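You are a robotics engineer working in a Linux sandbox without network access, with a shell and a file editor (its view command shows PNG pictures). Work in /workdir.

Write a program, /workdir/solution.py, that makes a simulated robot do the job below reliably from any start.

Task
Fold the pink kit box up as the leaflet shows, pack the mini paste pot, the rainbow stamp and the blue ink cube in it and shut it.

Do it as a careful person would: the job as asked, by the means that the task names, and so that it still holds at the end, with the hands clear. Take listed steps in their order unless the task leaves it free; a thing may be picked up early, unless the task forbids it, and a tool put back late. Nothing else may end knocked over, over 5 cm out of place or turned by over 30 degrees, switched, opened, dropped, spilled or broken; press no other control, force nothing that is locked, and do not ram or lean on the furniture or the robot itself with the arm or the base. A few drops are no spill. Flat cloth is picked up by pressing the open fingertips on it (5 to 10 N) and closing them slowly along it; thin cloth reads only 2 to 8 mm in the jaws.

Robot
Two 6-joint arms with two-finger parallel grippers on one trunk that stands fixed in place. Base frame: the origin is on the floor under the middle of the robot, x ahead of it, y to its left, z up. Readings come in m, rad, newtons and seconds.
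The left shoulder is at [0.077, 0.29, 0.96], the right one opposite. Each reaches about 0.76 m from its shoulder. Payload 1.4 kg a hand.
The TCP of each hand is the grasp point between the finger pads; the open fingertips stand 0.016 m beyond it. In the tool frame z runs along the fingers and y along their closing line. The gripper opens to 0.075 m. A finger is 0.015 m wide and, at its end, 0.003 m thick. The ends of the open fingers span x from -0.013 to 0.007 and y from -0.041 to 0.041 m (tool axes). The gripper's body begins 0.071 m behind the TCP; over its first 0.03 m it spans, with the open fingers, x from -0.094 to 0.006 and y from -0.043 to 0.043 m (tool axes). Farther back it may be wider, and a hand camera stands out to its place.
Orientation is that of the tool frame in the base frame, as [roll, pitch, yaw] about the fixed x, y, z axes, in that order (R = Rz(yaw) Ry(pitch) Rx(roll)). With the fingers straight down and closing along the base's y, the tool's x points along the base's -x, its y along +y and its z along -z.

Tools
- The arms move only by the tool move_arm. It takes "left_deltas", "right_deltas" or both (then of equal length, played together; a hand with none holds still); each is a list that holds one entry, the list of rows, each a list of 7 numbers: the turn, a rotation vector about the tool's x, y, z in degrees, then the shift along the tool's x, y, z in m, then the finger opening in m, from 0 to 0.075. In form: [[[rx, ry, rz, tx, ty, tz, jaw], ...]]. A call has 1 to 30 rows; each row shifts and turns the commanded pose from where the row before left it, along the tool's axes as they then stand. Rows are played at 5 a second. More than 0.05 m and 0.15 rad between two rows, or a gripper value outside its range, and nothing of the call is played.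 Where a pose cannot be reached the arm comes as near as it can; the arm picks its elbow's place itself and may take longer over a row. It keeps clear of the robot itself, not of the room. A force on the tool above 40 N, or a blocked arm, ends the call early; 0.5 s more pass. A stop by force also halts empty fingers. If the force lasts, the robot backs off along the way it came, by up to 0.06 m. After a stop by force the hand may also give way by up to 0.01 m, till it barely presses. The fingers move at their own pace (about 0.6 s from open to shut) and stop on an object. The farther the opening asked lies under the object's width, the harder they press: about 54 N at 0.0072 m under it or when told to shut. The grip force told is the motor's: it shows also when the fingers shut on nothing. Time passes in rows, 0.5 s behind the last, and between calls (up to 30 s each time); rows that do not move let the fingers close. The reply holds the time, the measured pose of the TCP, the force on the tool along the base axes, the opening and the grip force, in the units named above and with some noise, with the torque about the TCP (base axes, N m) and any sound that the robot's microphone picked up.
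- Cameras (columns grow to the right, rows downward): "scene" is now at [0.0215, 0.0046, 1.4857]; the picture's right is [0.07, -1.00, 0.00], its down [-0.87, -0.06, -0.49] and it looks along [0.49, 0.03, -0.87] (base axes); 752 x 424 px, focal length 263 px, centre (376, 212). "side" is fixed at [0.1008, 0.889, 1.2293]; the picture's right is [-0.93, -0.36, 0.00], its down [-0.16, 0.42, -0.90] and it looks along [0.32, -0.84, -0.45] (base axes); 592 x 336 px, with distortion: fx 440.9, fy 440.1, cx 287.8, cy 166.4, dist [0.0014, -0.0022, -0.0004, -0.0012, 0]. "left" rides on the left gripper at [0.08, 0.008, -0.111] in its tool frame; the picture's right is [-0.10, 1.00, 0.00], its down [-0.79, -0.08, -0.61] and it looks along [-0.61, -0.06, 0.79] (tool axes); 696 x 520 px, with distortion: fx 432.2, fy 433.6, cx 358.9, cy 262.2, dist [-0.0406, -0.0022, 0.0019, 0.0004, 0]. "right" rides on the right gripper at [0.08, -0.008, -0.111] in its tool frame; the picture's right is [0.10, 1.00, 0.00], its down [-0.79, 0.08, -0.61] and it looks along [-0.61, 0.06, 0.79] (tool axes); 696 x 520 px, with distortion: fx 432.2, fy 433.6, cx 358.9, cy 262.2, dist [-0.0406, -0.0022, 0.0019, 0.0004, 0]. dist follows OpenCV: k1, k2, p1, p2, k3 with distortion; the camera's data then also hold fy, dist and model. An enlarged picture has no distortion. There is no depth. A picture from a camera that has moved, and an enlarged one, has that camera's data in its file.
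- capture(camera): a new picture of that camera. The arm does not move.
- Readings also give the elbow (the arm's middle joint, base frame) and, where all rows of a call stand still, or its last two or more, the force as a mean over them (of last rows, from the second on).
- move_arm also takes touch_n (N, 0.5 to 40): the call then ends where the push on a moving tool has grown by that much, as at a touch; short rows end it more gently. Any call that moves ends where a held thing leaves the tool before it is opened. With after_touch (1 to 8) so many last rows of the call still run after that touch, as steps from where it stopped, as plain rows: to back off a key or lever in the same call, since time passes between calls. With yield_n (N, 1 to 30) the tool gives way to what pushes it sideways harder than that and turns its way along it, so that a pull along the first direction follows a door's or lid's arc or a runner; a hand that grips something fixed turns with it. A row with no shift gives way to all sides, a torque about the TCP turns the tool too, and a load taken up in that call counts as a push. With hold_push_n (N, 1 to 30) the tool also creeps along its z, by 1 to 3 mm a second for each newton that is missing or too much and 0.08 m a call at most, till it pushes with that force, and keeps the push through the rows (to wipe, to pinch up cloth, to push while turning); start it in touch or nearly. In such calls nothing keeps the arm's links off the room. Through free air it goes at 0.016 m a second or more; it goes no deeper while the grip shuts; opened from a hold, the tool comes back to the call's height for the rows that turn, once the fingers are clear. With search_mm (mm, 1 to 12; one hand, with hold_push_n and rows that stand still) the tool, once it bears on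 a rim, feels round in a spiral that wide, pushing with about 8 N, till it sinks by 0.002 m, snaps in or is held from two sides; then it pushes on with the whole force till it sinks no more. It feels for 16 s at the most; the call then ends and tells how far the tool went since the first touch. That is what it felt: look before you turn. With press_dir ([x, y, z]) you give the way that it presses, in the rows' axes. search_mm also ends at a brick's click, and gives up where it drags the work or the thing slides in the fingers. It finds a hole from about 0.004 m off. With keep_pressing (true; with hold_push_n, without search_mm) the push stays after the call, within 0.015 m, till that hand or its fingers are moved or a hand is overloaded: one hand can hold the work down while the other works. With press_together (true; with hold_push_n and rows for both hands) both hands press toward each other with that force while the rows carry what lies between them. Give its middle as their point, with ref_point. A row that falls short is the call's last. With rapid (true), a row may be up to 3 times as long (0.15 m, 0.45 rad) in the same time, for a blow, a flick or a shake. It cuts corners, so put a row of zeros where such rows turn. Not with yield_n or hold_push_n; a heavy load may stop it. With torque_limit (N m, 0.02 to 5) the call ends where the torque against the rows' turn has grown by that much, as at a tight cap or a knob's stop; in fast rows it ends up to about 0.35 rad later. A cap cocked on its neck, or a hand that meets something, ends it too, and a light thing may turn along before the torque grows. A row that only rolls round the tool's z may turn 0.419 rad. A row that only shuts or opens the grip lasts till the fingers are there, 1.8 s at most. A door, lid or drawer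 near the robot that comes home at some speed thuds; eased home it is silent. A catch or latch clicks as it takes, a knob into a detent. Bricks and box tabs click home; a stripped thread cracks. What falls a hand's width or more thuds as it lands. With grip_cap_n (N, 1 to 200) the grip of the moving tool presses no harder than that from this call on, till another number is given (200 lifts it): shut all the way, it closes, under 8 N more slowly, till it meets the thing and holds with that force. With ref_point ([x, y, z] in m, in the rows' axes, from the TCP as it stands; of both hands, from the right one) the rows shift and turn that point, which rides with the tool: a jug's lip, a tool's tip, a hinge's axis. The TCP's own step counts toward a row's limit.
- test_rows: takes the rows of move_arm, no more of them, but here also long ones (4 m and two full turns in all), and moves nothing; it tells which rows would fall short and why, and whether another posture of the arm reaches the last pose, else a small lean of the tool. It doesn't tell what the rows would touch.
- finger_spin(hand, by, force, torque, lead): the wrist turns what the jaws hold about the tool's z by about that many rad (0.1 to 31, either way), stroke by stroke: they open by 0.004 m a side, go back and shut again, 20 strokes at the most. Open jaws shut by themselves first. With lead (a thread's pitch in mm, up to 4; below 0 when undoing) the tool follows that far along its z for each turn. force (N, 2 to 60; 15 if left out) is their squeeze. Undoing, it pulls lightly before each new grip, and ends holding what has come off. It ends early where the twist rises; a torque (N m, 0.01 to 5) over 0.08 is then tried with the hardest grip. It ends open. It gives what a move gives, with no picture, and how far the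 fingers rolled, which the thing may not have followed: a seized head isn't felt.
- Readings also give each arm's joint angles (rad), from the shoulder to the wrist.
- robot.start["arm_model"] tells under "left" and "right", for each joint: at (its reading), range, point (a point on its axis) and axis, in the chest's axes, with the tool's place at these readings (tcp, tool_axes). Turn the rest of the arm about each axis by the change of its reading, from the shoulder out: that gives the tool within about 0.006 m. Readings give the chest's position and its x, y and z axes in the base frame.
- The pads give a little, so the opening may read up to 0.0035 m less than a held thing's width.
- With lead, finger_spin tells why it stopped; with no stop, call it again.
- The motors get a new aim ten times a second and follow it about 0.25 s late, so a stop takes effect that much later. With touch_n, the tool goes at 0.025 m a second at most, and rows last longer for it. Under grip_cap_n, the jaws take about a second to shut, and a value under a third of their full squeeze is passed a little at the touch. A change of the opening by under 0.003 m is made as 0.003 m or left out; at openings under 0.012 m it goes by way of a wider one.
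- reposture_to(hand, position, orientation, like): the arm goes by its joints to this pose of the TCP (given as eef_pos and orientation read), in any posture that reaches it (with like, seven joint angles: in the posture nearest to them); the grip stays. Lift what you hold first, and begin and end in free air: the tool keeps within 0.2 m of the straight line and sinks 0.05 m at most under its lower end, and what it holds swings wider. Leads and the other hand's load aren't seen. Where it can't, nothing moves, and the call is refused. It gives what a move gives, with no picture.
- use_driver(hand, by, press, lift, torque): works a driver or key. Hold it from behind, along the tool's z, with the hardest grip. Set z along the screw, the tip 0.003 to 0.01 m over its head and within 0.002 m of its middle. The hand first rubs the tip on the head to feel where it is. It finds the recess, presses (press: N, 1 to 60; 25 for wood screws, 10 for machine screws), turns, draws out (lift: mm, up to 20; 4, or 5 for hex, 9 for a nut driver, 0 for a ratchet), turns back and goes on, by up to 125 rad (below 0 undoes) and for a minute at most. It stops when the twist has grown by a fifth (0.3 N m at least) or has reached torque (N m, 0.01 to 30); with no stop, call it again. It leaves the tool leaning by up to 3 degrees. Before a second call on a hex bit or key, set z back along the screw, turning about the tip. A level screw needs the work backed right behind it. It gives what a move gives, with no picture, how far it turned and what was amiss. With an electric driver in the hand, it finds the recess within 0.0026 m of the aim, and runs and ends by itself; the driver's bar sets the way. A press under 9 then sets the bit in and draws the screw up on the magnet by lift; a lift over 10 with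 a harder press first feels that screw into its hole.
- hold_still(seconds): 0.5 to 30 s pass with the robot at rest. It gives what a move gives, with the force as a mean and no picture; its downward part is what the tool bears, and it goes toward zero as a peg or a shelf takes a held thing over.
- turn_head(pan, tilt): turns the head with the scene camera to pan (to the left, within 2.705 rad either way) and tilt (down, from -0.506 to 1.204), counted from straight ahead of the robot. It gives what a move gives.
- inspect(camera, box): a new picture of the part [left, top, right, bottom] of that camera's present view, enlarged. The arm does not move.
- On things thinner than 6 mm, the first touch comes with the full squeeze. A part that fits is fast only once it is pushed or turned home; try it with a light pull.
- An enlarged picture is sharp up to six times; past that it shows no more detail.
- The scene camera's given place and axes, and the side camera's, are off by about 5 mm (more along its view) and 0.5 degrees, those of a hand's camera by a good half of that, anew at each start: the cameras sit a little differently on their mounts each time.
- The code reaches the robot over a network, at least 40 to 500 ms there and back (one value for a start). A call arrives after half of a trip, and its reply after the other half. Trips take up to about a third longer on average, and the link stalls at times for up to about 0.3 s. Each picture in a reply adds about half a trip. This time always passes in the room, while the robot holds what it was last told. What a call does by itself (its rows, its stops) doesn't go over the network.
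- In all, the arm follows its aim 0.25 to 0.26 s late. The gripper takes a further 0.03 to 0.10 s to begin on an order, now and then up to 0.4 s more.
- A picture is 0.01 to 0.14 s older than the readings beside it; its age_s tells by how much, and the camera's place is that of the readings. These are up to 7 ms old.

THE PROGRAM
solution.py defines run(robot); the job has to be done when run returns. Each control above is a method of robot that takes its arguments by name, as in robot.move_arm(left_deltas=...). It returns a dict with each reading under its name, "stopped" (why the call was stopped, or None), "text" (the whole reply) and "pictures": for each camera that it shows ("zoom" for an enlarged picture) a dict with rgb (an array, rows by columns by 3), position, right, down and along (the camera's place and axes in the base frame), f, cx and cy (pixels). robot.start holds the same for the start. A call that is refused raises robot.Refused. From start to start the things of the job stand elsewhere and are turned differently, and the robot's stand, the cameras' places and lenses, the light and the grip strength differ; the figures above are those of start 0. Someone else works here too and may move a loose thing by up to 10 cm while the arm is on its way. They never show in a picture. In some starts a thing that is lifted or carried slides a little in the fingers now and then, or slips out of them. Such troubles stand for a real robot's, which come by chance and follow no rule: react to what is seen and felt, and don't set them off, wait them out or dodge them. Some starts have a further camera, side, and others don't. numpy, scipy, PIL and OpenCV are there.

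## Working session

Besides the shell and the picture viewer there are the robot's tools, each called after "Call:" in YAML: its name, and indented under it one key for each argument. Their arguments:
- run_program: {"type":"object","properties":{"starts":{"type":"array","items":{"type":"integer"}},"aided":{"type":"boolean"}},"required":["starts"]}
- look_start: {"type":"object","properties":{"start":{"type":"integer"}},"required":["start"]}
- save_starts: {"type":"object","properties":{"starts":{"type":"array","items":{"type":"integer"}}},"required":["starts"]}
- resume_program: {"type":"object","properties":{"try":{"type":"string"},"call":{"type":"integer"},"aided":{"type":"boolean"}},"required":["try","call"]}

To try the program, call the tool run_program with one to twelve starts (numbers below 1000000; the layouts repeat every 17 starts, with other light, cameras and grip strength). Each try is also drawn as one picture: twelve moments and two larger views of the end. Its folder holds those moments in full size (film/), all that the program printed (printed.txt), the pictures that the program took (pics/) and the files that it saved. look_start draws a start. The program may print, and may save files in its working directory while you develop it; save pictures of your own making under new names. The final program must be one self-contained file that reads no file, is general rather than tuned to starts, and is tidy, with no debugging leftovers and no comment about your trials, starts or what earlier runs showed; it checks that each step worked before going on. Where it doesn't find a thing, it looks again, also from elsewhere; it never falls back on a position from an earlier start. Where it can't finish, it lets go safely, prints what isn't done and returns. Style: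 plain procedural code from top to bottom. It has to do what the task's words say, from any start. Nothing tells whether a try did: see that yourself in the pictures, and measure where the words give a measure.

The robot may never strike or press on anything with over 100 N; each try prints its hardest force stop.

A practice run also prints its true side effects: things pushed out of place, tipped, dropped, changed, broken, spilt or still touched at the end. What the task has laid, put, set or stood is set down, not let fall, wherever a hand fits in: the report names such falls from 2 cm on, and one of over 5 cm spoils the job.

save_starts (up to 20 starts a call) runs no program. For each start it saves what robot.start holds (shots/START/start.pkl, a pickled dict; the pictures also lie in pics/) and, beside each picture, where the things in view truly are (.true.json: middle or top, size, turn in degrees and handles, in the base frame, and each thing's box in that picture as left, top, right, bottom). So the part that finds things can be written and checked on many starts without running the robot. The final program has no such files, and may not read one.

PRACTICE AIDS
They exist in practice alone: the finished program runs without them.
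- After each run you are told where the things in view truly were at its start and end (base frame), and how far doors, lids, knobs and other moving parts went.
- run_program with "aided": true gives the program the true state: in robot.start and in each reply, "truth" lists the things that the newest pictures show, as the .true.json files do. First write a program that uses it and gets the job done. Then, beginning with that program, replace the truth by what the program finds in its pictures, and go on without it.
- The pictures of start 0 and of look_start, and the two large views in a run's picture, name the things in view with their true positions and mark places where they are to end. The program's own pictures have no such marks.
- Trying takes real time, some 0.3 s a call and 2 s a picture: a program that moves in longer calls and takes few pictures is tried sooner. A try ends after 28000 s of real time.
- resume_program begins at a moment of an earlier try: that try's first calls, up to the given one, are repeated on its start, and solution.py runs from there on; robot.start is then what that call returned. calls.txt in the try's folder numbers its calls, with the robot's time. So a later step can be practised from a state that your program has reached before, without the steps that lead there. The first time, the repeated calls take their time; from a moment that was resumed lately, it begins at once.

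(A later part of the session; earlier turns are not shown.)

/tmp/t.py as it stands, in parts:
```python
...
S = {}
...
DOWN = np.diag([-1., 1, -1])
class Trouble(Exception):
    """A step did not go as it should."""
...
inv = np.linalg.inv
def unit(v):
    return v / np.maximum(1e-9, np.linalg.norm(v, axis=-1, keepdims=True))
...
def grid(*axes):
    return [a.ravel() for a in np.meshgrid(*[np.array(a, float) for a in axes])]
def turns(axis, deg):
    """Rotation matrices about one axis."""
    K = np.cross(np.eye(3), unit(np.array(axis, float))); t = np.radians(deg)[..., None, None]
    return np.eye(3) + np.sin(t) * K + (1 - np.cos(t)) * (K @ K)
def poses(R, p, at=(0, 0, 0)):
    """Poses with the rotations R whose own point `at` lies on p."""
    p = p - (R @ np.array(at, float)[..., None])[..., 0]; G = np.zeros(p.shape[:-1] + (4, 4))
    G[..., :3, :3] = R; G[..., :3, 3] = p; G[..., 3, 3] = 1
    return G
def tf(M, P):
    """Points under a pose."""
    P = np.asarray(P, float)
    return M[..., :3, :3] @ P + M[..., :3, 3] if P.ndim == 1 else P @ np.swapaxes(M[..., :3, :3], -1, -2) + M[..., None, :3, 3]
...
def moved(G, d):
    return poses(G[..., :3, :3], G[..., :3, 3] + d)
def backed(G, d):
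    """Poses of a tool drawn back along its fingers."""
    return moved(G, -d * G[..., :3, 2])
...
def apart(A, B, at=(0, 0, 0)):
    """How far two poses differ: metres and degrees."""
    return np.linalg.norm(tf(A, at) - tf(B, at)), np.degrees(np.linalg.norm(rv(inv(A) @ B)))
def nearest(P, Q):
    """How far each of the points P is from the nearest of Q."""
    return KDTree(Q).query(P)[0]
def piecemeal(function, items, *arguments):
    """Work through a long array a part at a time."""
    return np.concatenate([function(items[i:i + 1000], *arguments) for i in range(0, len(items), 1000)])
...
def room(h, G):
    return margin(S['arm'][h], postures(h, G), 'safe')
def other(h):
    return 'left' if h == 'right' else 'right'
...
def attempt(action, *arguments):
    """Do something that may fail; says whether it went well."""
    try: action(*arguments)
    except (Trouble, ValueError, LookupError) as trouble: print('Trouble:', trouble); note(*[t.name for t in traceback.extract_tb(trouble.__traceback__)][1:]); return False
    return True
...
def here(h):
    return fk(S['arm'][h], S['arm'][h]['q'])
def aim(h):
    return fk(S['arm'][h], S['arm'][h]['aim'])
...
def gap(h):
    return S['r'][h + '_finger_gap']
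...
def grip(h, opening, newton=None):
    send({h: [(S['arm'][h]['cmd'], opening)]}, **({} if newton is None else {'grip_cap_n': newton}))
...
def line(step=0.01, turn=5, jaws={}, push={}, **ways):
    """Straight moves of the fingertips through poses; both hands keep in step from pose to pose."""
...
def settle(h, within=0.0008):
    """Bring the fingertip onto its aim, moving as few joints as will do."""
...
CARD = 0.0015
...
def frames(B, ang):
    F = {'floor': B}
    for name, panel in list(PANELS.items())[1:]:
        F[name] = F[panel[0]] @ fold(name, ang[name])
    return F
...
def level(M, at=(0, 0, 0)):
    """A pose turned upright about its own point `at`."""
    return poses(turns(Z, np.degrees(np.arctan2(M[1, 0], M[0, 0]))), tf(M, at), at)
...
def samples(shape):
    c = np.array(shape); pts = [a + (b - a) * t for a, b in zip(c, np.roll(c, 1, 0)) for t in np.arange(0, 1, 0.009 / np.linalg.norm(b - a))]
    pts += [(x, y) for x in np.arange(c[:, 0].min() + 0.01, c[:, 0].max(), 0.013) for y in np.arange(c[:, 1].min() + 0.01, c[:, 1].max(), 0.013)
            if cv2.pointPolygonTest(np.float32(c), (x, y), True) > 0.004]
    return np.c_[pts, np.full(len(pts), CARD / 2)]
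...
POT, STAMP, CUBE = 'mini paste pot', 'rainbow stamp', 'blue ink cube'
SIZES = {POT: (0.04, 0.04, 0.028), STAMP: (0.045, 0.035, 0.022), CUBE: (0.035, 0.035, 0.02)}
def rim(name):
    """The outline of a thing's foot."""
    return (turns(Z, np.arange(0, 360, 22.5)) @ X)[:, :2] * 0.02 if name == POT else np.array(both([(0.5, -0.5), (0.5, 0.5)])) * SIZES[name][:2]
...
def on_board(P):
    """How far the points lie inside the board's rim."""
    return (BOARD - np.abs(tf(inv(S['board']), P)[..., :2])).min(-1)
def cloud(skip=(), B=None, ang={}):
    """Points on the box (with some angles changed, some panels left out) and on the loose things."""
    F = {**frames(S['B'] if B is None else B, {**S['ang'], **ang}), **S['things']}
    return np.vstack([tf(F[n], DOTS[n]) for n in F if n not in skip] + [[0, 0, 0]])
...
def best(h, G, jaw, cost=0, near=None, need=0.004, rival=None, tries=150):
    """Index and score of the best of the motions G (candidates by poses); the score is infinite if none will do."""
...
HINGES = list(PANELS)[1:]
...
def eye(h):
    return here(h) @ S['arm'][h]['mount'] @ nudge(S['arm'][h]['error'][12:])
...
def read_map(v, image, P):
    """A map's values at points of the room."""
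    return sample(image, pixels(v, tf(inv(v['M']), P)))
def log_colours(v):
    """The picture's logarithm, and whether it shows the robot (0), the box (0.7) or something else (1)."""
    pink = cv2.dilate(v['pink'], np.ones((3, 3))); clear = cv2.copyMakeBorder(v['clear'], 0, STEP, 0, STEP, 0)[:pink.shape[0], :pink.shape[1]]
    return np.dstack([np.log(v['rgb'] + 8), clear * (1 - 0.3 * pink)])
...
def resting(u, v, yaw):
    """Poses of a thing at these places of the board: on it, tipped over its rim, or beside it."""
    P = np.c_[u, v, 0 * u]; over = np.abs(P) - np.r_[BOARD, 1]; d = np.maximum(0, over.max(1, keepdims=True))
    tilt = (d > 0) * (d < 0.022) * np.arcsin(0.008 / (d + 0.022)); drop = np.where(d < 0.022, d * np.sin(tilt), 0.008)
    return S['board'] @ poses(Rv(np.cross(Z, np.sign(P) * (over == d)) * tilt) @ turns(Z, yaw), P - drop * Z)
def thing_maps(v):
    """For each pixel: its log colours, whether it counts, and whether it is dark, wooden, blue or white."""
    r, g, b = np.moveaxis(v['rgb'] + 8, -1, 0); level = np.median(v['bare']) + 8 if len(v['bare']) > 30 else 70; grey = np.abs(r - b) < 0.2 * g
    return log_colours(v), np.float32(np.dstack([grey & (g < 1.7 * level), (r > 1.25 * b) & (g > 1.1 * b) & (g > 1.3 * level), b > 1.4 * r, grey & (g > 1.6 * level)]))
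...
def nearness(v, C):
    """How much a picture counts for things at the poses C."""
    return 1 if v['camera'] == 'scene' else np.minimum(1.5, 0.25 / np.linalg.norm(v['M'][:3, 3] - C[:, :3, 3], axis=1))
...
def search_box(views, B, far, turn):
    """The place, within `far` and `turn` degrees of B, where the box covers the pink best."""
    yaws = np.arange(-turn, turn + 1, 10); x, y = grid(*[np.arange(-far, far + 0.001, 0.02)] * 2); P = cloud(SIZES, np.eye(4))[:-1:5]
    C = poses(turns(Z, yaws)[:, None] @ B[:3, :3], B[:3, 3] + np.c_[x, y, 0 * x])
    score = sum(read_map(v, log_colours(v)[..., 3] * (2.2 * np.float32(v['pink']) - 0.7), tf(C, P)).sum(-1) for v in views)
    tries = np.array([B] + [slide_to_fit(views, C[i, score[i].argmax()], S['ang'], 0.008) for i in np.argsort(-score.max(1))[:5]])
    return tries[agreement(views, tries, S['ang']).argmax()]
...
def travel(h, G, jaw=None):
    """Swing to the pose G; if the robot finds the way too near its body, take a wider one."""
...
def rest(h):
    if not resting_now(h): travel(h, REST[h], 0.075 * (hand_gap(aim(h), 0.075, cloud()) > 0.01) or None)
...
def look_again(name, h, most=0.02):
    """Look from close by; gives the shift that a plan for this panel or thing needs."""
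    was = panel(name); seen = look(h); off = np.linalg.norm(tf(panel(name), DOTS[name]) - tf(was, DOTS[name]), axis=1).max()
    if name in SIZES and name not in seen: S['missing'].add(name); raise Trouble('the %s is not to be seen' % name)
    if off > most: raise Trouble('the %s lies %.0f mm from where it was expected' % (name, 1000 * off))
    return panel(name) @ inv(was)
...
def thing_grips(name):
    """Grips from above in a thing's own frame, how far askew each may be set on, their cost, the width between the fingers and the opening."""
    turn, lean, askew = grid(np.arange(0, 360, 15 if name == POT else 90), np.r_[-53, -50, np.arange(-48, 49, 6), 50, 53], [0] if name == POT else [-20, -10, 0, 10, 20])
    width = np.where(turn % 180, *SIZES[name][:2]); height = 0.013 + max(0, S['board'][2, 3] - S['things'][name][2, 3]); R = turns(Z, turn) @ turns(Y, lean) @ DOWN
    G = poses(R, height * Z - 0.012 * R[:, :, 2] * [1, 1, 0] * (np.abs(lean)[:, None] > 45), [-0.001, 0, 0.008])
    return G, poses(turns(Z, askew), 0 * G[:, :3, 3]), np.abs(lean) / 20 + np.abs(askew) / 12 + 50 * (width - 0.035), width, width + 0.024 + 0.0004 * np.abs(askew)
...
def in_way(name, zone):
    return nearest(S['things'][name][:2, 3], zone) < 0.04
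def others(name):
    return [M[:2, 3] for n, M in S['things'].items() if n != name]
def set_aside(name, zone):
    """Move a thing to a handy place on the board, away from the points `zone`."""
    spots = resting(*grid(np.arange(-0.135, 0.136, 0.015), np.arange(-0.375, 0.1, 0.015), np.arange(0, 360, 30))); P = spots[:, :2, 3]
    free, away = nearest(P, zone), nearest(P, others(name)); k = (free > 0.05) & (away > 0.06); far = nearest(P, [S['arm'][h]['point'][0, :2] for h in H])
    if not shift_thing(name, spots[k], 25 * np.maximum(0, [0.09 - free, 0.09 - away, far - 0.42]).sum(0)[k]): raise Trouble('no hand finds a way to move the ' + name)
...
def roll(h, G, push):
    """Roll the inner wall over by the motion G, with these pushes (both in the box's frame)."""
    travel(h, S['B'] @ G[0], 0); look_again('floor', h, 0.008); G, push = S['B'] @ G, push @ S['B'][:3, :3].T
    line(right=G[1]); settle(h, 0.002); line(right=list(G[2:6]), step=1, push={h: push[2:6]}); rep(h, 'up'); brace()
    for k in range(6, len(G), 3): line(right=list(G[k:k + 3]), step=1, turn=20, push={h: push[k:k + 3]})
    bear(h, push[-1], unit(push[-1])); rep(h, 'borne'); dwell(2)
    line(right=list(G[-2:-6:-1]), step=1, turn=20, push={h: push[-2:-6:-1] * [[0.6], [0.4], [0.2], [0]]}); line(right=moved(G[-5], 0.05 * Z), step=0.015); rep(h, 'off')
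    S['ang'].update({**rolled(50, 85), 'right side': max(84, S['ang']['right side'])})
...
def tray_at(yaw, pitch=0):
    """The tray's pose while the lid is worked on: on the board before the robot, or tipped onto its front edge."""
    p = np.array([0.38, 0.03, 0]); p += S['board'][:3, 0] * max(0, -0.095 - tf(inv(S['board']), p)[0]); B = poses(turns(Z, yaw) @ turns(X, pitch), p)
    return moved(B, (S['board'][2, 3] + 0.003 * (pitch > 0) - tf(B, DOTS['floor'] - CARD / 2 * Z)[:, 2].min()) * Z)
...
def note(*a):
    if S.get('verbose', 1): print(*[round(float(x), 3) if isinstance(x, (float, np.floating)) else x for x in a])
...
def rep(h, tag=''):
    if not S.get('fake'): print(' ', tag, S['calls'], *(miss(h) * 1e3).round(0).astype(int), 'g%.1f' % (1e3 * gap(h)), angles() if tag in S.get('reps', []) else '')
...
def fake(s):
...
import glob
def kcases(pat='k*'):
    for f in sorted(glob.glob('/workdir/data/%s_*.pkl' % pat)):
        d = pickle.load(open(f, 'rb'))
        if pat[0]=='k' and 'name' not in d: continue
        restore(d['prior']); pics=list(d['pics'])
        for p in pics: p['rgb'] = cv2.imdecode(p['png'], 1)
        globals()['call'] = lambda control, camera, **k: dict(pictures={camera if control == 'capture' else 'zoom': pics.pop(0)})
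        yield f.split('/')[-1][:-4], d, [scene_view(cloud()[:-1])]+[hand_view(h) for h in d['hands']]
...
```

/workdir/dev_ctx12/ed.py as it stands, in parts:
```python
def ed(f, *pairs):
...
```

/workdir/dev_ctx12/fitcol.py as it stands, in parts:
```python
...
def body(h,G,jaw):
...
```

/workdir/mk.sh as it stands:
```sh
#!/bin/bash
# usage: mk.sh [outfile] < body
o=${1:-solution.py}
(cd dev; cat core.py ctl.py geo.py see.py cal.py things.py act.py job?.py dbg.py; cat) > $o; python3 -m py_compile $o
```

```bash
cd /workdir/dev; python3 - <<'E'
from ed import ed
ed('things', ("def thing_maps(v):", "def nearness(v, C):"), '''def thing_maps(v):
    """For each pixel: its log colours, whether it counts, and whether it is dark, wooden, blue, white or red."""
    r, g, b = np.moveaxis(v['rgb'] + 8, -1, 0); level = np.median(v['bare']) + 8 if len(v['bare']) > 30 else 70; grey = np.abs(r - b) < 0.2 * g
    wood = np.clip(np.minimum.reduce([(r / b - 1.08) / 0.08, (g / b - 1.04) / 0.05, (1.5 - r / g) / 0.1]), 0, 1)
    return log_colours(v), np.float32(np.dstack([grey & (g < 1.7 * level), wood, b > 1.4 * r, grey & (g > 1.6 * level), (r > 1.35 * g) & (r > 1.45 * b)]))
def likeness(C, name, lie, v, logs, kinds, blur=0.0017):
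    """How well a thing that lies so at the places C agrees with a picture, from -1 to 1: by its colours, by the outline of its upper part, and by the pot's pale body."""
    size = np.array(SIZES[name]); turn, low, under, colour = LIES[name][lie]; C = C @ turn; out = turns(Z, np.arange(7.5, 360, 15)) @ X; high = size[2]; tall = (high - low) / size[0]
    edge = 0.02 * out if name == POT else out / np.abs(out).max(1, keepdims=True) * size / 2
    normal = out if name == POT else np.round(out / 1.414 / np.abs(out).max(1, keepdims=True) - 0.2 * np.sign(out))
    sight = unit(tf(inv(C), v['M'][:3, 3]) - high * Z); facing = np.maximum(0, sight @ normal.T); face = np.vstack([0.8 * edge, 0.45 * edge[::3]])[:{STAMP: 24}.get(name)]
    top = sight[:, 2:] / len(face) * np.ones(len(face)); middle = (low + high) / 2 * Z; share = 0.5 if under == DARK else 1
    parts = [(face + high * Z, colour + 2 * (name == CUBE) * (face[:, 0] > 0) // 2, np.maximum(0, top)), (edge + middle, [colour] * 24, facing * tall / 6),
             (face, [under] * len(face), share * np.maximum(0, -top)), (edge + low / 2 * Z, [under] * 24, share * facing * low / size[0] / 6)][:4 if lie else 2]
    P, kind, weight = (np.concatenate([part[i] for part in parts], i // 2) for i in range(3)); P = tf(C, P)
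    found = np.take_along_axis(np.concatenate([read_map(v, kinds[..., :4], P), read_map(v, kinds[..., 4:], P)], -1), kind[None, :, None], -1)[..., 0]
    score = (weight * (read_map(v, logs, P)[..., 3] > 0.99) * (2 * found - 1.3)).sum(1) / weight.sum(1) / 1.4
    aside = np.cross(Z, sight); flank = rim(name)[(aside[:, :2] @ rim(name).T).argmax(1)] @ np.eye(2, 3)
    P = np.concatenate([edge + np.where((facing > 0) == (sight[:, 2:] > 0), low, high)[..., None] * Z, np.stack([middle + flank, middle - flank], 1)], 1)
    across = np.concatenate([np.cross(np.cross(Z, normal), sight[:, None]), 6 * tall * np.stack([aside, aside], 1)], 1); weight = np.linalg.norm(across, axis=-1)
    a, b = (read_map(v, logs, tf(C, P + s * unit(across))) for s in (-blur, blur)); counts = np.minimum(a[..., 3], b[..., 3]) + np.maximum(a[..., 3], b[..., 3]) > 1.69
    step = (a - b)[..., :3]
    step[:, :24] = np.median([np.roll(step[:, :24], k, 1) for k in (-1, 0, 1)], 0)
    outline = (weight * counts * (np.tanh(np.abs(step).max(-1) / (0.15 if colour == DARK else 0.5)) - 0.35)).sum(1) / weight.sum(1) / 1.3
    if colour != DARK: return score + outline
    facing = np.maximum(0, facing - 0.1); lid, body, foot = (read_map(v, logs, tf(C, edge + z * Z)) for z in (0.021, 0.012, 0.004))
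    band = (np.minimum(lid[..., 3], body[..., 3]) > 0.99) * (np.tanh((np.minimum(body, foot + 0.3) - lid)[..., 1] / 0.6) - 0.4)
    return np.minimum(score, 3 * score - 1) / 4 * (score > 0) + np.minimum(0, score) + 0.8 * outline + 0.9 * (facing * band).sum(1) / (facing.sum(1) + 0.3)
''',
"colour + 2 * (name == CUBE) * (face[:, 0] > 0) // 2", "np.where((name == CUBE) & (face[:, 0] > 0), WHITE, colour)",
"    found = np.take_along_axis(np.concatenate([read_map(v, kinds[..., :4], P), read_map(v, kinds[..., 4:], P)], -1), kind[None, :, None], -1)[..., 0]\n", "    found = read_map(v, kinds, P)[:, range(len(kind)), kind]\n",
("def sharpen(C, name, v, maps):", "def search_box("), '''def sharpen(C, name, lie, v, maps):
    """A thing's pose as a camera close by has it, with the distance taken from its size."""
    ray = unit(tf(C, 0.015 * Z) - v['M'][:3, 3]); aside = unit(np.cross(ray, Z)); axes = np.array([5 * ray, aside, np.cross(ray, aside)]); home = C[2, 3]
    if likeness(C[None], name, lie, v, *maps) < 0.3: return C
    for step in (0.0006, 0.0003):
        x = np.c_[tuple(grid(*[np.arange(-3, 4) * step] + [np.arange(-2, 3) * step] * 2, [0] if is_round(name, lie) else [-1, 0, 1]))]
        C = moved(C @ poses(turns(Z, 1.5 * x[:, 3]), np.zeros((1, 3))), x[:, :3] @ axes)
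        C = C[(likeness(C, name, lie, v, *maps, 0.0007) + likeness(C, name, lie, v, *maps) - ((C[:, 2, 3] - home) / 0.015) ** 2).argmax()]
    return C
def likeliest(name, lie, views, maps):
    """Score and place of the best match for a thing that lies so: round where it was, or all over the board if it is missing."""
    was = S['things'].get(name); plain = is_round(name, lie); step = 0.003 if plain else 0.007
    x = np.c_[tuple(grid(np.arange(-0.19, 0.28, step), np.arange(-0.49, 0.45, step), [0] if plain else range(0, 180 if (name, lie) == (STAMP, 0) else 360, 30)))]
    if name not in S['missing']: x = x[np.linalg.norm(x[:, :2] - tf(inv(S['board']), was[:3, 3])[:2], axis=1) < 0.125]
    for keep, step in ((20, 0.0015 if plain else 0.003), (3, 0.0015), (1, 0.0007), (1, 0)):
        C = resting(*x.T); score = sum(piecemeal(likeness, C, name, lie, view, *m) * nearness(view, C) for view, m in zip(views, maps))
        if was is not None and lie == S['lie'][name]: score += 0.2 * np.exp(-np.sum((C[:, :3, 3] - was[:3, 3]) ** 2, 1) / 0.015 ** 2)
        x = (x[np.argsort(-score)[:keep], None] + np.c_[tuple(grid(*[[0, -step, step]] * 2, [0] if plain else np.arange(-3, 4) * 2000 * step))]).reshape(-1, 3)
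    return score.max(), lie, C[score.argmax()]
def find_thing(name, views, maps):
    """Look for a thing, which may lie any way up once it has been lost; says whether it was seen."""
    was = S['things'].get(name); lies = range(len(LIES[name]) if name in S['lost'] else 1)
    score, lie, C = max([likeliest(name, lie, views, maps) for lie in lies], key=lambda match: match[0])
    S['dbg'] = score, C, lie
    if score < (0.45 if was is not None and apart(C, was)[0] < 0.012 else 0.7): return False
    for view, m in zip(views, maps):
        if nearness(view, C[None]) > 1.1: C = sharpen(C, name, lie, view, m)
    S['dbg'] = score, C, lie
    C = C @ poses(turns(Z, np.arange(0, 360, 1 if is_round(name, lie) else 180)), np.zeros((1, 3)))
    S['things'][name] = C[0 if was is None else (C[:, :3, 0] @ was[:3, 0]).argmax()]; S['lie'][name] = lie; S['missing'].discard(name)
    return True
def lose(name):
    S['missing'].add(name); S['lost'].add(name)
''')
ed('geo', ("DOTS.update({name: np.vstack([samples(rim", "BOARD = np.array"), '''DOTS.update({name: np.vstack([samples(rim(name)) + z * size[2] * Z for z in (0.15, 1)]) for name, size in SIZES.items()})
DARK, WOOD, BLUE, WHITE, RED = range(5)
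def tumbled(name, axis, deg):
    """The pose of a thing that has tipped over, on the spot where it would stand."""
    R = turns(axis, deg)
    return poses(R, np.abs(R[2]) @ SIZES[name] / 2 * Z, SIZES[name][2] / 2 * Z)
# the ways in which each thing may lie, upright first: its pose, the height at which its colour changes, and the colours below and above that
LIES = {POT: [(np.eye(4), 0.017, WHITE, DARK)] + [(tumbled(POT, X, deg), 0.011, DARK, WHITE) for deg in (0, 90)],
        STAMP: [(tumbled(STAMP, *turn), 0.004, RED, WOOD) for turn in ((X, 0), (X, 180), (X, 90), (Y, 90))],
        CUBE: [(tumbled(CUBE, *turn), 0.01, DARK, BLUE) for turn in ((X, 0), (X, 180), (X, 90), (X, -90), (Y, 90), (Y, -90))]}
def is_round(name, lie):
    return name == POT and lie < 2
''',
"F = {**frames(S['B'] if B is None else B, {**S['ang'], **ang}), **S['things']}", "F = {**frames(S['B'] if B is None else B, {**S['ang'], **ang}), **{n: M @ LIES[n][S['lie'][n]][0] for n, M in S['things'].items()}}")
ed('ctl', "missing=set(SIZES),", "lie=dict.fromkeys(SIZES, 0), missing=set(SIZES), lost=set(), dropped=set(),")
ed('dbg', "S.setdefault('again', 0);", "S.setdefault('again', 0); S.setdefault('lie', dict.fromkeys(SIZES, 0)); S.setdefault('lost', set()); S.setdefault('dropped', set());")
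E
cat ed.py; grep -n "DARK, WOOD\|TOPS" *.py | cut -c1-80; cat > te.txt <<'E'
if __name__ == '__main__':
    E={n:[] for n in SIZES}; t0=time.time()
    for pat in sys.argv[1].split(','):
      for k,(f,d,views) in enumerate(kcases(pat,int(sys.argv[2]))):
        if 'gauge' not in d['prior'] or d['prior']['ang']['lid']>50: continue
        maps=[thing_maps(v) for v in views]
        for n in SIZES:
            if n not in d['M'] or f.startswith('h16') and n==POT and int(f[-4:])>70: continue
            T=d['M'][n]; c=[0,0,SIZES[n][2]/2]; S['missing'].add(n); S['things'].pop(n,None); ok=find_thing(n,views,maps); s,C,lie=S['dbg']; e=np.linalg.norm(tf(C,c)-tf(T,c))*1e3
            E[n].append((ok,e,s,len(views)))
            if e>8 and s>0.5 or e>8 and len(views)>2: print(f,n.split()[-1],len(views),'s%.2f e%.0f'%(s,e),tf(inv(S['board']),C[:3,3]).round(2),tf(inv(S['board']),T[:3,3]).round(2))
    for n,e in E.items():
        e=np.array(e,float); k=e[:,1]<8; print(n,len(e),'right',k.sum(),'found',(k*e[:,0]).sum(),'scores5/25/50',np.percentile(e[k,2],[5,25,50]).round(2),'err50/90',np.percentile(e[k,1],[50,90]).round(1),'wrong',np.sort(e[~k,2])[::-1][:5].round(2))
    print('%.0fs'%(time.time()-t0))
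E
sed -i "s/def kcases(pat='k\*'):/def kcases(pat='k*', every=1):/; s/% pat)):/% pat))[::every]:/" kk.txt; cd ..; cat dev/kk.txt dev/te.txt | ./mk.sh /tmp/t.py; (OMP_NUM_THREADS=1 timeout 560 python3 /tmp/t.py h0,h10,h12,h14,h15,g0,g10,g12 14 > /tmp/o1 2>&1 & OMP_NUM_THREADS=1 timeout 560 python3 /tmp/t.py h5,h7,h8,h16,g15,g2,g8,f5 14 > /tmp/o2 2>&1; wait); cat /tmp/o1 /tmp/o2
```

```text
def ed(f, *pairs):
    p='/workdir/dev/'+f+'.py'; s=open(p).read()
    for a,b in zip(pairs[::2],pairs[1::2]):
        if isinstance(a,tuple):
            i=s.index(a[0]); j=s.index(a[1],i+1) if a[1] else len(s); s=s[:i]+b+s[j:]
        else:
            assert s.count(a)==1,(f,a,s.count(a)); s=s.replace(a,b)
    open(p,'w').write(s)
geo.py:61:DARK, WOOD, BLUE, WHITE, RED = range(5)
h14_0414 pot 2 s0.50 e477 [-0.1  0.1  0. ] [-0.14 -0.37 -0.  ]
g10_0371 stamp 2 s0.52 e308 [ 0.22 -0.45 -0.01] [-0.08 -0.36 -0.  ]
mini paste pot 29 right 23 found 13.0 scores5/25/50 [0.37 0.52 0.75] err50/90 [1.4 3.1] wrong [0.5  0.47 0.34 0.28 0.27]
rainbow stamp 29 right 26 found 23.0 scores5/25/50 [0.38 0.8  0.93] err50/90 [2.2 4. ] wrong [0.52 0.47 0.08]
blue ink cube 29 right 23 found 21.0 scores5/25/50 [0.7  0.74 0.84] err50/90 [1.8 3. ] wrong [0.35 0.27 0.26 0.22 0.19]
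262s
g15_0393 cube 3 s0.33 e209 [-0.09 -0.16  0.  ] [-0.13 -0.36 -0.  ]
g8_0166 pot 3 s0.41 e189 [ 0.11 -0.32  0.  ] [-0.07 -0.36  0.  ]
g8_0503 pot 3 s0.32 e187 [ 0.11 -0.32  0.  ] [-0.07 -0.36  0.  ]
g8_0503 cube 3 s0.19 e199 [-0.   -0.14  0.  ] [-0.14 -0.29  0.  ]
f5_0466 pot 3 s0.19 e162 [-0.05 -0.18  0.  ] [-0.17 -0.29 -0.  ]
f5_0591 pot 2 s0.61 e269 [-0.1  -0.38  0.  ] [-0.08 -0.11  0.  ]
mini paste pot 22 right 13 found 10.0 scores5/25/50 [0.52 0.7  0.74] err50/90 [0.9 2.1] wrong [0.61 0.48 0.41 0.33 0.32]
rainbow stamp 29 right 27 found 25.0 scores5/25/50 [0.71 0.97 1.07] err50/90 [1.6 2.7] wrong [0.25 0.24]
blue ink cube 29 right 21 found 20.0 scores5/25/50 [0.75 0.81 0.89] err50/90 [1.1 1.8] wrong [0.33 0.28 0.28 0.25 0.24]
264s
```

```bash
cd /workdir; cat > dev/tr.txt <<'E'
R={}
for pat in sys.argv[1].split(','):
    for k,(f,d,views) in enumerate(kcases(pat,3)):
        if k>9: break
        maps=[thing_maps(v) for v in views]; x=np.c_[tuple(grid(np.arange(0.0,0.28,0.005),np.arange(-0.62,-0.42,0.005),range(0,180,30)))]; C=resting(*x.T)
        if STAMP in d['M']: C=C[np.linalg.norm(C[:,:3,3]-d['M'][STAMP][:3,3],axis=1)>0.04]
        for v,m in zip(views,maps):
            for lie in (0,2,3):
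                s=piecemeal(likeness,C,STAMP,lie,v,*m); R.setdefault(lie,[]).append((round(s.max(),2),f,v['camera'],tf(inv(S['board']),C[s.argmax(),:3,3])[:2].round(2).tolist()))
for lie,r in R.items(): print(lie,sorted(r)[::-1][:4])
E
cat dev/kk.txt dev/tr.txt | ./mk.sh /tmp/t.py; (OMP_NUM_THREADS=1 python3 /tmp/t.py h15,h16 & OMP_NUM_THREADS=1 python3 /tmp/t.py h12,g10; wait) | sed 's/np.float64//g'; cat > dev/tk.txt <<'E'
def cases():
    for f,d,views in kcases():
        n=d['name']
        if n in d['t']: yield f,n,tf(S['gauge'],d['t'][n]['centre']),d['t'][n]['tilt'],views
    for k,(f,d,views) in enumerate(kcases('h16',2)):
        if 1<k<7: yield f,POT,tf(S['gauge'],[0.431,-0.176,0.752]),180,views
for f,n,c,tilt,views in cases():
    maps=[thing_maps(v) for v in views]; S['missing']=set(); S['things'][n]=poses(np.eye(3),np.r_[c[:2]+0.04,0.738]); out=[]
    R=[likeliest(n,lie,views,maps) for lie in range(len(LIES[n]))]; s,lie,C=max(R,key=lambda r:r[0])
    print(f,n.split()[-1],len(views),'tilt',tilt,'lie',lie,'e%.0f'%(1e3*np.linalg.norm(tf(C@LIES[n][lie][0],SIZES[n][2]/2*Z)-c)),*['%.2f'%r[0] for r in R])
E
cat dev/kk.txt dev/tk.txt | ./mk.sh /tmp/t.py; OMP_NUM_THREADS=1 python3 /tmp/t.py
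```

```text
0 [((0.56), 'h12_0149', 'right', [0.12, -0.51]), ((0.54), 'h12_0140', 'scene', [0.22, -0.5]), ((0.54), 'h12_0060', 'scene', [0.22, -0.5]), ((0.53), 'h12_0109', 'scene', [0.22, -0.5])]
2 [((0.19), 'h12_0149', 'right', [0.11, -0.52]), ((0.19), 'h12_0109', 'scene', [0.12, -0.5]), ((0.19), 'h12_0070', 'scene', [0.21, -0.51]), ((0.19), 'h12_0060', 'scene', [0.18, -0.56])]
3 [((0.41), 'h12_0120', 'scene', [0.16, -0.56]), ((0.4), 'h12_0080', 'scene', [0.16, -0.56]), ((0.4), 'g10_0125', 'scene', [0.21, -0.43]), ((0.39), 'h12_0149', 'scene', [0.16, -0.56])]
0 [((0.57), 'h15_0147', 'right', [0.15, -0.53]), ((0.47), 'h16_0163', 'scene', [0.15, -0.49]), ((0.47), 'h16_0142', 'scene', [0.15, -0.49]), ((0.47), 'h16_0092', 'scene', [0.15, -0.49])]
2 [((0.2), 'h16_0163', 'scene', [0.15, -0.49]), ((0.2), 'h16_0152', 'scene', [0.15, -0.49]), ((0.2), 'h16_0142', 'scene', [0.15, -0.49]), ((0.2), 'h16_0132', 'scene', [0.15, -0.49])]
3 [((0.35), 'h16_0142', 'scene', [0.14, -0.48]), ((0.34), 'h16_0163', 'scene', [0.14, -0.48]), ((0.34), 'h16_0092', 'scene', [0.14, -0.48]), ((0.34), 'h16_0083', 'scene', [0.14, -0.48])]
k2_0074 stamp 2 tilt 0 lie 0 e2 1.10 0.34 0.59 0.78
k2_0085 stamp 3 tilt 90 lie 3 e1 0.34 -0.07 0.37 1.22
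k2_0088 stamp 2 tilt 90 lie 3 e2 0.53 0.15 0.90 1.52
k2_0096 pot 2 tilt 0 lie 0 e2 1.28 0.53 0.77
k2_0108 pot 3 tilt 90 lie 2 e8 0.24 0.37 0.79
k2_0111 pot 2 tilt 90 lie 2 e78 0.28 0.23 1.01
k3_0070 cube 2 tilt 0 lie 0 e2 1.27 0.44 0.39 0.39 0.39 0.39
k3_0081 cube 3 tilt 90 lie 2 e3 0.07 0.23 0.70 0.43 0.58 0.49
k3_0084 cube 2 tilt 90 lie 4 e4 0.36 0.36 0.57 0.53 0.57 0.52
k3_0092 stamp 2 tilt 0 lie 0 e1 1.43 0.00 0.41 0.46
k3_0106 stamp 3 tilt 0 lie 0 e1 1.71 -0.15 0.85 0.28
k3_0109 stamp 2 tilt 0 lie 0 e1 1.12 0.14 0.55 0.52
k3_0116 stamp 2 tilt 0 lie 0 e2 1.83 0.05 0.14 0.08
k3_0127 stamp 3 tilt 90 lie 3 e1 -0.12 -1.04 0.50 1.25
k3_0130 stamp 2 tilt 90 lie 3 e4 0.07 0.02 0.51 0.55
k3_0137 pot 2 tilt 0 lie 0 e1 1.27 0.64 0.57
k3_0149 pot 3 tilt 90 lie 2 e2 0.25 0.35 0.94
k3_0152 pot 2 tilt 90 lie 2 e6 0.27 0.23 0.56
k5_0075 stamp 2 tilt 0 lie 0 e4 1.21 0.25 0.74 0.35
k5_0087 stamp 3 tilt 90 lie 2 e3 0.41 0.01 1.18 0.65
k5_0090 stamp 2 tilt 90 lie 2 e3 0.29 0.14 1.34 1.16
k8_0070 cube 2 tilt 0 lie 0 e2 1.34 0.35 0.55 0.55 0.55 0.55
k8_0082 cube 3 tilt 90 lie 5 e3 0.10 0.26 0.91 0.88 0.80 0.95
k8_0085 cube 2 tilt 90 lie 2 e2 0.34 0.45 1.23 1.17 1.10 1.22
k8_0093 stamp 2 tilt 0 lie 0 e1 1.87 0.22 0.81 0.13
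k8_0104 stamp 3 tilt 180 lie 1 e1 -0.01 1.33 0.00 0.06
k8_0107 stamp 2 tilt 180 lie 1 e1 0.11 1.65 0.13 0.17
k8_0115 pot 2 tilt 0 lie 0 e1 1.21 0.81 0.77
k8_0132 pot 3 tilt 90 lie 2 e1 0.17 0.45 1.50
k8_0135 pot 2 tilt 90 lie 2 e2 0.24 0.51 1.05
h16_0086 pot 2 tilt 180 lie 2 e43 0.19 0.57 0.61
h16_0092 pot 2 tilt 180 lie 2 e14 0.28 0.40 0.51
h16_0099 pot 2 tilt 180 lie 1 e1 0.23 0.97 0.66
h16_0106 pot 3 tilt 180 lie 1 e1 0.11 1.69 1.05
h16_0112 pot 2 tilt 180 lie 1 e3 0.29 0.81 0.71
```

```bash
cd /workdir/dev; python3 - <<'E'
from ed import ed
ed('things', "    if colour != DARK: return score + outline\n", """    if colour == WOOD and lie == 0: P = tf(C, 0.2 * edge[::3] + high * Z); score -= 0.6 * (read_map(v, kinds, P)[..., DARK] * (read_map(v, logs, P)[..., 3] > 0.99)).max(1)  # a reel has a hole
    if colour != DARK: return score + outline
""",
("def likeliest(", "def lose("), '''def matching(C, name, lie, views, maps):
    return sum(piecemeal(likeness, C, name, lie, view, *m) * nearness(view, C) for view, m in zip(views, maps))
def likeliest(name, lie, views, maps):
    """Score and place of the best match for a thing that lies so: round where it was, or all over the board if it is missing."""
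    was = S['things'].get(name); plain = is_round(name, lie); step = 0.004 if plain else 0.007
    x = np.c_[tuple(grid(np.arange(-0.19, 0.28, step), np.arange(-0.49, 0.45, step), [0] if plain else range(0, 180 if (name, lie) == (STAMP, 0) else 360, 30)))]
    if name not in S['missing']: x = x[np.linalg.norm(x[:, :2] - tf(inv(S['board']), was[:3, 3])[:2], axis=1) < 0.125]
    for keep, step in ((25, 0.0015 if plain else 0.003), (3, 0.0015), (1, 0.0007), (1, 0)):
        C = resting(*x.T); score = matching(C, name, lie, views, maps) - 3 * np.maximum(0, -0.03 - on_board(C[:, :3, 3]))
        if was is not None and lie == S['lie'][name]: score += 0.2 * np.exp(-np.sum((C[:, :3, 3] - was[:3, 3]) ** 2, 1) / 0.015 ** 2)
        x = (x[np.argsort(-score)[:keep], None] + np.c_[tuple(grid(*[[0, -step, step]] * 2, [0] if plain else np.arange(-3, 4) * 2000 * step))]).reshape(-1, 3)
    return score.max(), lie, C[score.argmax()]
def find_thing(name, views, maps):
    """Look for a thing, which may lie any way up once it has been lost; says whether it was seen. It has to show well in a new place, and its old one must not be hidden."""
    was = S['things'].get(name); lies = range(len(LIES[name]) if name in S['lost'] else 1)
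    score, lie, C = max([likeliest(name, lie, views, maps) for lie in lies], key=lambda match: match[0]); stayed = was is not None and apart(C, was)[0] < 0.012
    S['dbg'] = score, C, lie
    if score < (0.45 if stayed else 0.7 - 0.04 * min(4, S['searches'])): return False
    if not stayed and name not in S['missing'] and score < 1 and matching(was[None], name, S['lie'][name], views, maps) > -0.1: return False
    for view, m in zip(views, maps):
        if nearness(view, C[None]) > 1.1: C = sharpen(C, name, lie, view, m)
    S['dbg'] = score, C, lie
    C = C @ poses(turns(Z, np.arange(0, 360, 1 if is_round(name, lie) else 180 if lie == 0 else 360)), np.zeros((1, 3)))
    S['things'][name] = C[0 if was is None else (C[:, :3, 0] @ was[:3, 0]).argmax()]; S['lie'][name] = lie; S['missing'].discard(name)
    return True
''', "0.7 - 0.04 * min(4, S['searches'])", "0.7 - 0.05 * min(4, S['again']) * (name in S['missing'])")
ed('geo', "    table = np.where(np.isin(", """    bystanders = np.minimum(leaflet, tins)
    for P in [M[:3, 3] for M in S['things'].values() if on_board(M[:3, 3]) < 0.02]:  # where a loose thing stands, nothing else does
        bystanders = np.maximum(bystanders, np.minimum(0.008, 0.085 - np.linalg.norm(b[..., :3] - P, axis=-1)))
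    table = np.where(np.isin(""", "[beam, leaflet, tins, table, v + 0.6 - r]", "[beam, bystanders, table, v + 0.6 - r]")
ed('act', "if name in SIZES and name not in seen: S['missing'].add(name); raise", "if name in SIZES and name not in seen: lose(name); raise")
ed('ctl', "lost=set(), dropped=set(),", "lost=set(), aloft=set(), carrying=False,", "        if 'left the tool' in why:\n", "        if 'left the tool' in why and not S['carrying']:\n")
ed('dbg', "S.setdefault('dropped', set());", "S.setdefault('aloft', set()); S.setdefault('carrying', False);")
ed('job1', "not (S['locked'] and packed(name))", "not (S['locked'] and inside(name))")
ed('job2', ("def thing_grips(name):", "def in_way("), '''def thing_grips(name):
    """Grips from above in a thing's own frame, how far askew each may be set on, their cost, the width between the fingers and the opening."""
    lie = S['lie'][name]; plain = is_round(name, lie); size = np.abs(LIES[name][lie][0][:3, :3]) @ SIZES[name]
    turn, lean, askew = grid(np.arange(0, 360, 15 if plain else 90), np.r_[-53, -50, np.arange(-48, 49, 6), 50, 53], [0] if plain else [-20, -10, 0, 10, 20])
    width = np.where(turn % 180, *size[:2]); height = 0.013 + max(0, S['board'][2, 3] - S['things'][name][2, 3] - 0.004 * (on_board(S['things'][name][:3, 3]) < -0.045)); R = turns(Z, turn) @ turns(Y, lean) @ DOWN
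    G = poses(R, height * Z - 0.012 * R[:, :, 2] * [1, 1, 0] * (np.abs(lean)[:, None] > 45), [-0.001, 0, 0.008])
    return G, poses(turns(Z, askew), 0 * G[:, :3, 3]), np.abs(lean) / 20 + np.abs(askew) / 12 + 50 * np.maximum(0, width - 0.035), width, width + 0.024 + 0.0004 * np.abs(askew)
def shift_plan(name, spots, cost, high):
    """The best way to pick a thing up, lift it so high and set it on one of the spots: score, hand, poses for both ends, width and opening, and its new place."""
    grips, askew, price, width, jaw = thing_grips(name); near = cloud([name]); G = level(S['things'][name], 0.012 * Z) @ askew @ grips; found = (np.inf,)
    G = np.stack([moved(backed(G, 0.02), (high - 0.015) * Z), backed(G, 0.045), G], 1)
    for h in H:
        ok = np.flatnonzero(room(h, G).min(1) > 0.07); ok = ok[np.argsort(price[ok])[:80]]; scores = price[ok] + np.array([best(h, G[i:i + 1], jaw[i], 0, near, 0.002, [])[1] for i in ok])
        for first, i in sorted(zip(scores, ok))[:14]:
            if first >= found[0]: break
            P = spots @ grips[i]; P = np.stack([moved(P, high * Z), P], 1); j, score = best(h, P, width[i] + 0.014, cost, near, 0.004, [], 20)
            if first + score < found[0]: found = (first + score, h, G[i], P[j], width[i], min(0.075, jaw[i]), spots[j])
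    return found
def bring(h, start, above, G):
    """Carry what a hand holds through `start` and `above`, and lower it to G."""
    line(**{h: start}, step=0.015); travel(h, above); line(**{h: moved(G, 0.008 * Z)}, step=0.015); settle(h, 0.002); line(**{h: moved(G, -0.002 * Z)}, step=0.004); rep(h, 'put')
def shift_thing(name, spots, cost, high, worst=np.inf):
    """Pick a thing up and set it on one of the spots, or back where it was if that fails; says whether there was a good enough way to."""
    for _ in range(4):
        score, *plan = shift_plan(name, spots, cost, high); was, lie = S['things'][name], S['lie'][name]
        if score >= worst: return False
        h, G, P, width, jaw, spot = plan; note('move', name, lie, h, score, np.degrees(np.arccos(-G[2, 2, 2])), spot[:2, 3].round(2))
        rest(other(h)); travel(h, G[1], jaw); look_again(name, h, 1); G = level(S['things'][name], 0.012 * Z) @ inv(level(was, 0.012 * Z)) @ G
        if (np.array(apart(was, S['things'][name])) < [0.008, 15]).all() and (lie == S['lie'][name] or S['again'] > 2): break
    else: raise Trouble('the %s does not stay where it was seen' % name)
    line(**{h: backed(G[2], 0.028)}); settle(h, 0.0015); line(**{h: G[2]}, step=0.007); settle(h, 0.002); grip(h, 0, 15); rep(h, 'grip')
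    if gap(h) < 0.012 or abs(gap(h) - width - 0.002) > 0.009 + 0.003 * S['again']: lose(name); raise Trouble('the %s is not well in the grip' % name)
    was = S['things'].pop(name); S['aloft'].add(name); S['carrying'] = True
    if not attempt(bring, h, G[0], *P):
        spot, P = was, G[::2]
        if gap(h) > 0.012: attempt(bring, h, moved(aim(h), 0.01 * Z), *P)
    S['carrying'] = False; S['things'][name] = spot
    if gap(h) < 0.012: S['things'][name] = moved(was, (here(h) - was)[:3, 3] * [1, 1, 0]); lose(name); raise Trouble('the %s has slipped out of the fingers' % name)
    grip(h, min(0.075, gap(h) + 0.014), 200); S['aloft'].discard(name); line(**{h: P[0]}, step=0.015)
    return True
''', "far - 0.42]).sum(0)[k]): raise", "far - 0.42]).sum(0)[k], 0.085 if inside(name) else 0.055): raise",
("def packed(name):", "def find_missing"), '''def inside(name):
    return name not in S['missing'] and np.abs(tf(inv(S['B']), S['things'][name][:3, 3]))[:2].max() < 0.075
def packed(name):
    return inside(name) and name not in S['aloft']
def pack():
    """Put the next thing into the tray, or first bring it nearer if no hand can do that in one go; one that has fallen in is set down anew."""
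    name = min((name for name in SIZES if not packed(name)), key=lambda name: not inside(name))
    x, y, yaw = grid([-0.033, 0.033], [-0.028, 0.036], np.arange(0, 360, 15)); spots = S['B'] @ poses(turns(Z, yaw), np.c_[x, y, 0 * x + CARD])
    away = nearest(spots[:, :2, 3], others(name)); cost = np.abs((yaw + 45) % 90 - 45) / 60 + np.where(away > 0.052, 0, np.inf)
    if shift_thing(name, spots, cost, 0.085, 8 if inside(name) else 4.5 + S['again']): return
    if inside(name): S['aloft'].discard(name)
    else: set_aside(name, cloud(SIZES)[:-1, :2])
''', "0.085 if inside(name) else 0.055", "0.055")
ed('job2', " - 0.004 * (on_board(S['things'][name][:3, 3]) < -0.045))", ")")
ed('dbg', "global send, settle, dwell, check_grip, anchor", "global send, settle, dwell, anchor", "settle = check_grip = anchor", "settle = anchor",
 "S['r'][h + '_finger_gap'] = max(0.002, a['jaw'])", "S['r'][h + '_finger_gap'] = max(0.036 if kw.get('grip_cap_n') == 15 or S['carrying'] else 0.002, a['jaw'])")
E
cd ..; cat > /tmp/b.txt <<'E'
for s in eval(sys.argv[1]):
    fake(s); S['verbose']=0; rest('left'); rest('right'); S['locked']=True; S['B']=tray_at(5); S['ang'].update(dict.fromkeys(HINGES,90)); S['ang'].update({'back wall':22,'lid':7,'flap':60}); print(s,S['board'][:2,3])
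    S['things'][POT]=S['B']@poses(np.eye(3),np.array([-0.033,-0.028,0]));S['things'][CUBE]=S['B']@poses(np.eye(3),np.array([-0.033,0.036,0]))
    spots = resting(*grid(np.arange(-0.135, 0.136, 0.03), np.arange(-0.375, -0.2, 0.03), np.arange(0, 360, 30)))
    for v in (-0.47,-0.4,-0.3,-0.2,-0.1):
        out=[]
        for u in (-0.17,0.17,0.2,0.23,0.26):
            S['things'][STAMP]=resting(np.array([u]),np.array([v]),np.array([35.]))[0]; out.append('%5.1f'%shift_plan(STAMP,spots,0,0.055)[0])
        print(v,*out)
E
./mk.sh /tmp/t.py < /tmp/b.txt; (OMP_NUM_THREADS=1 python3 /tmp/t.py [15,6] > /tmp/o1 & OMP_NUM_THREADS=1 python3 /tmp/t.py [12,10] >/tmp/o2; wait); cat /tmp/o1 /tmp/o2
```

```text
15 [0.428 0.172]
-0.47   0.3   1.2   1.5   1.9   3.0
-0.4   0.3   1.2   1.5   3.0   inf
-0.3   0.5   2.1   3.7   inf   inf
-0.2   1.6   2.1   3.7   inf   inf
-0.1   inf   3.2   inf   inf   inf
6 [0.479 0.155]
-0.47   0.0   2.1   3.8   inf   inf
-0.4   0.0   2.1   3.6   inf   inf
-0.3   0.0   2.1   3.7   inf   inf
-0.2   1.0   2.5   3.7   inf   inf
-0.1   2.1   3.2   inf   inf   inf
12 [0.471 0.091]
-0.47   0.0   2.6   4.6   inf   inf
-0.4   0.0   2.1   3.8   inf   inf
-0.3   0.0   2.1   3.7   inf   inf
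-0.2   0.5   2.4   3.7   inf   inf
-0.1   inf   2.5   3.7   inf   inf
10 [0.388 0.151]
-0.47   1.4   inf   inf   inf   inf
-0.4   0.2   inf   inf   inf   inf
-0.3   0.0   5.4   inf   inf   inf
-0.2   0.5   3.9   inf   inf   inf
-0.1   inf   3.6   4.3   inf   inf
```

```bash
cd /workdir; ls; ls dev; cat mk.sh; wc -l dev/*.py; cat dev/fresh.txt; cat dev/all.txt
```

```text
__pycache__
alltruth.py
data
dev
dev_ctx11
dev_ctx12
dev_ctx3
dev_ctx6
dev_ctx7
geo.py
keep
lg.sh
mk.sh
off.sh
pics
rp.sh
runs
shots
solution.py
start0
state
v.sh
__pycache__
act.py
all.txt
base0.py
cal.py
cal0.py
cam.py
core.py
ctl.py
dbg.py
dumps.py
ed.py
fitcol.py
fresh.txt
geo.py
job1.py
job2.py
job3.py
job4.py
job5.py
kin.py
kk.txt
kv.txt
plot.py
replay.txt
see.py
shoehorn_body.txt
shots.py
te.txt
things.py
tip.txt
tk.txt
tp.txt
tr.txt
tt.txt
vis0.py
vt.py
#!/bin/bash
# usage: mk.sh [outfile] < body
o=${1:-solution.py}
(cd dev; cat core.py ctl.py geo.py see.py cal.py things.py act.py job?.py dbg.py; cat) > $o; python3 -m py_compile $o
   164 dev/act.py
    39 dev/base0.py
    28 dev/cal.py
    60 dev/cal0.py
    22 dev/cam.py
   118 dev/core.py
   135 dev/ctl.py
   109 dev/dbg.py
     5 dev/dumps.py
     8 dev/ed.py
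    41 dev/fitcol.py
   161 dev/geo.py
   181 dev/job1.py
    68 dev/job2.py
    81 dev/job3.py
    56 dev/job4.py
    88 dev/job5.py
    28 dev/kin.py
    15 dev/plot.py
   157 dev/see.py
     8 dev/shots.py
   115 dev/things.py
    58 dev/vis0.py
    28 dev/vt.py
  1773 total
def run(robot):
    guard(lambda: (begin(robot, 'h', reps=['shut', 'open', 'pressed']), do_job(steps())))
def mark(w): print('+',end='')
for s in eval(sys.argv[1]):
    fake(s); S['verbose']=len(sys.argv)>2; t=time.time(); print('--',s,end=' '); S['tries']=2
    try: rest('left'); rest('right'); do_job(steps())
    except Trouble as e: print('TROUBLE',e)
    print('%.0fs'%(time.time()-t), S['rows'])
```

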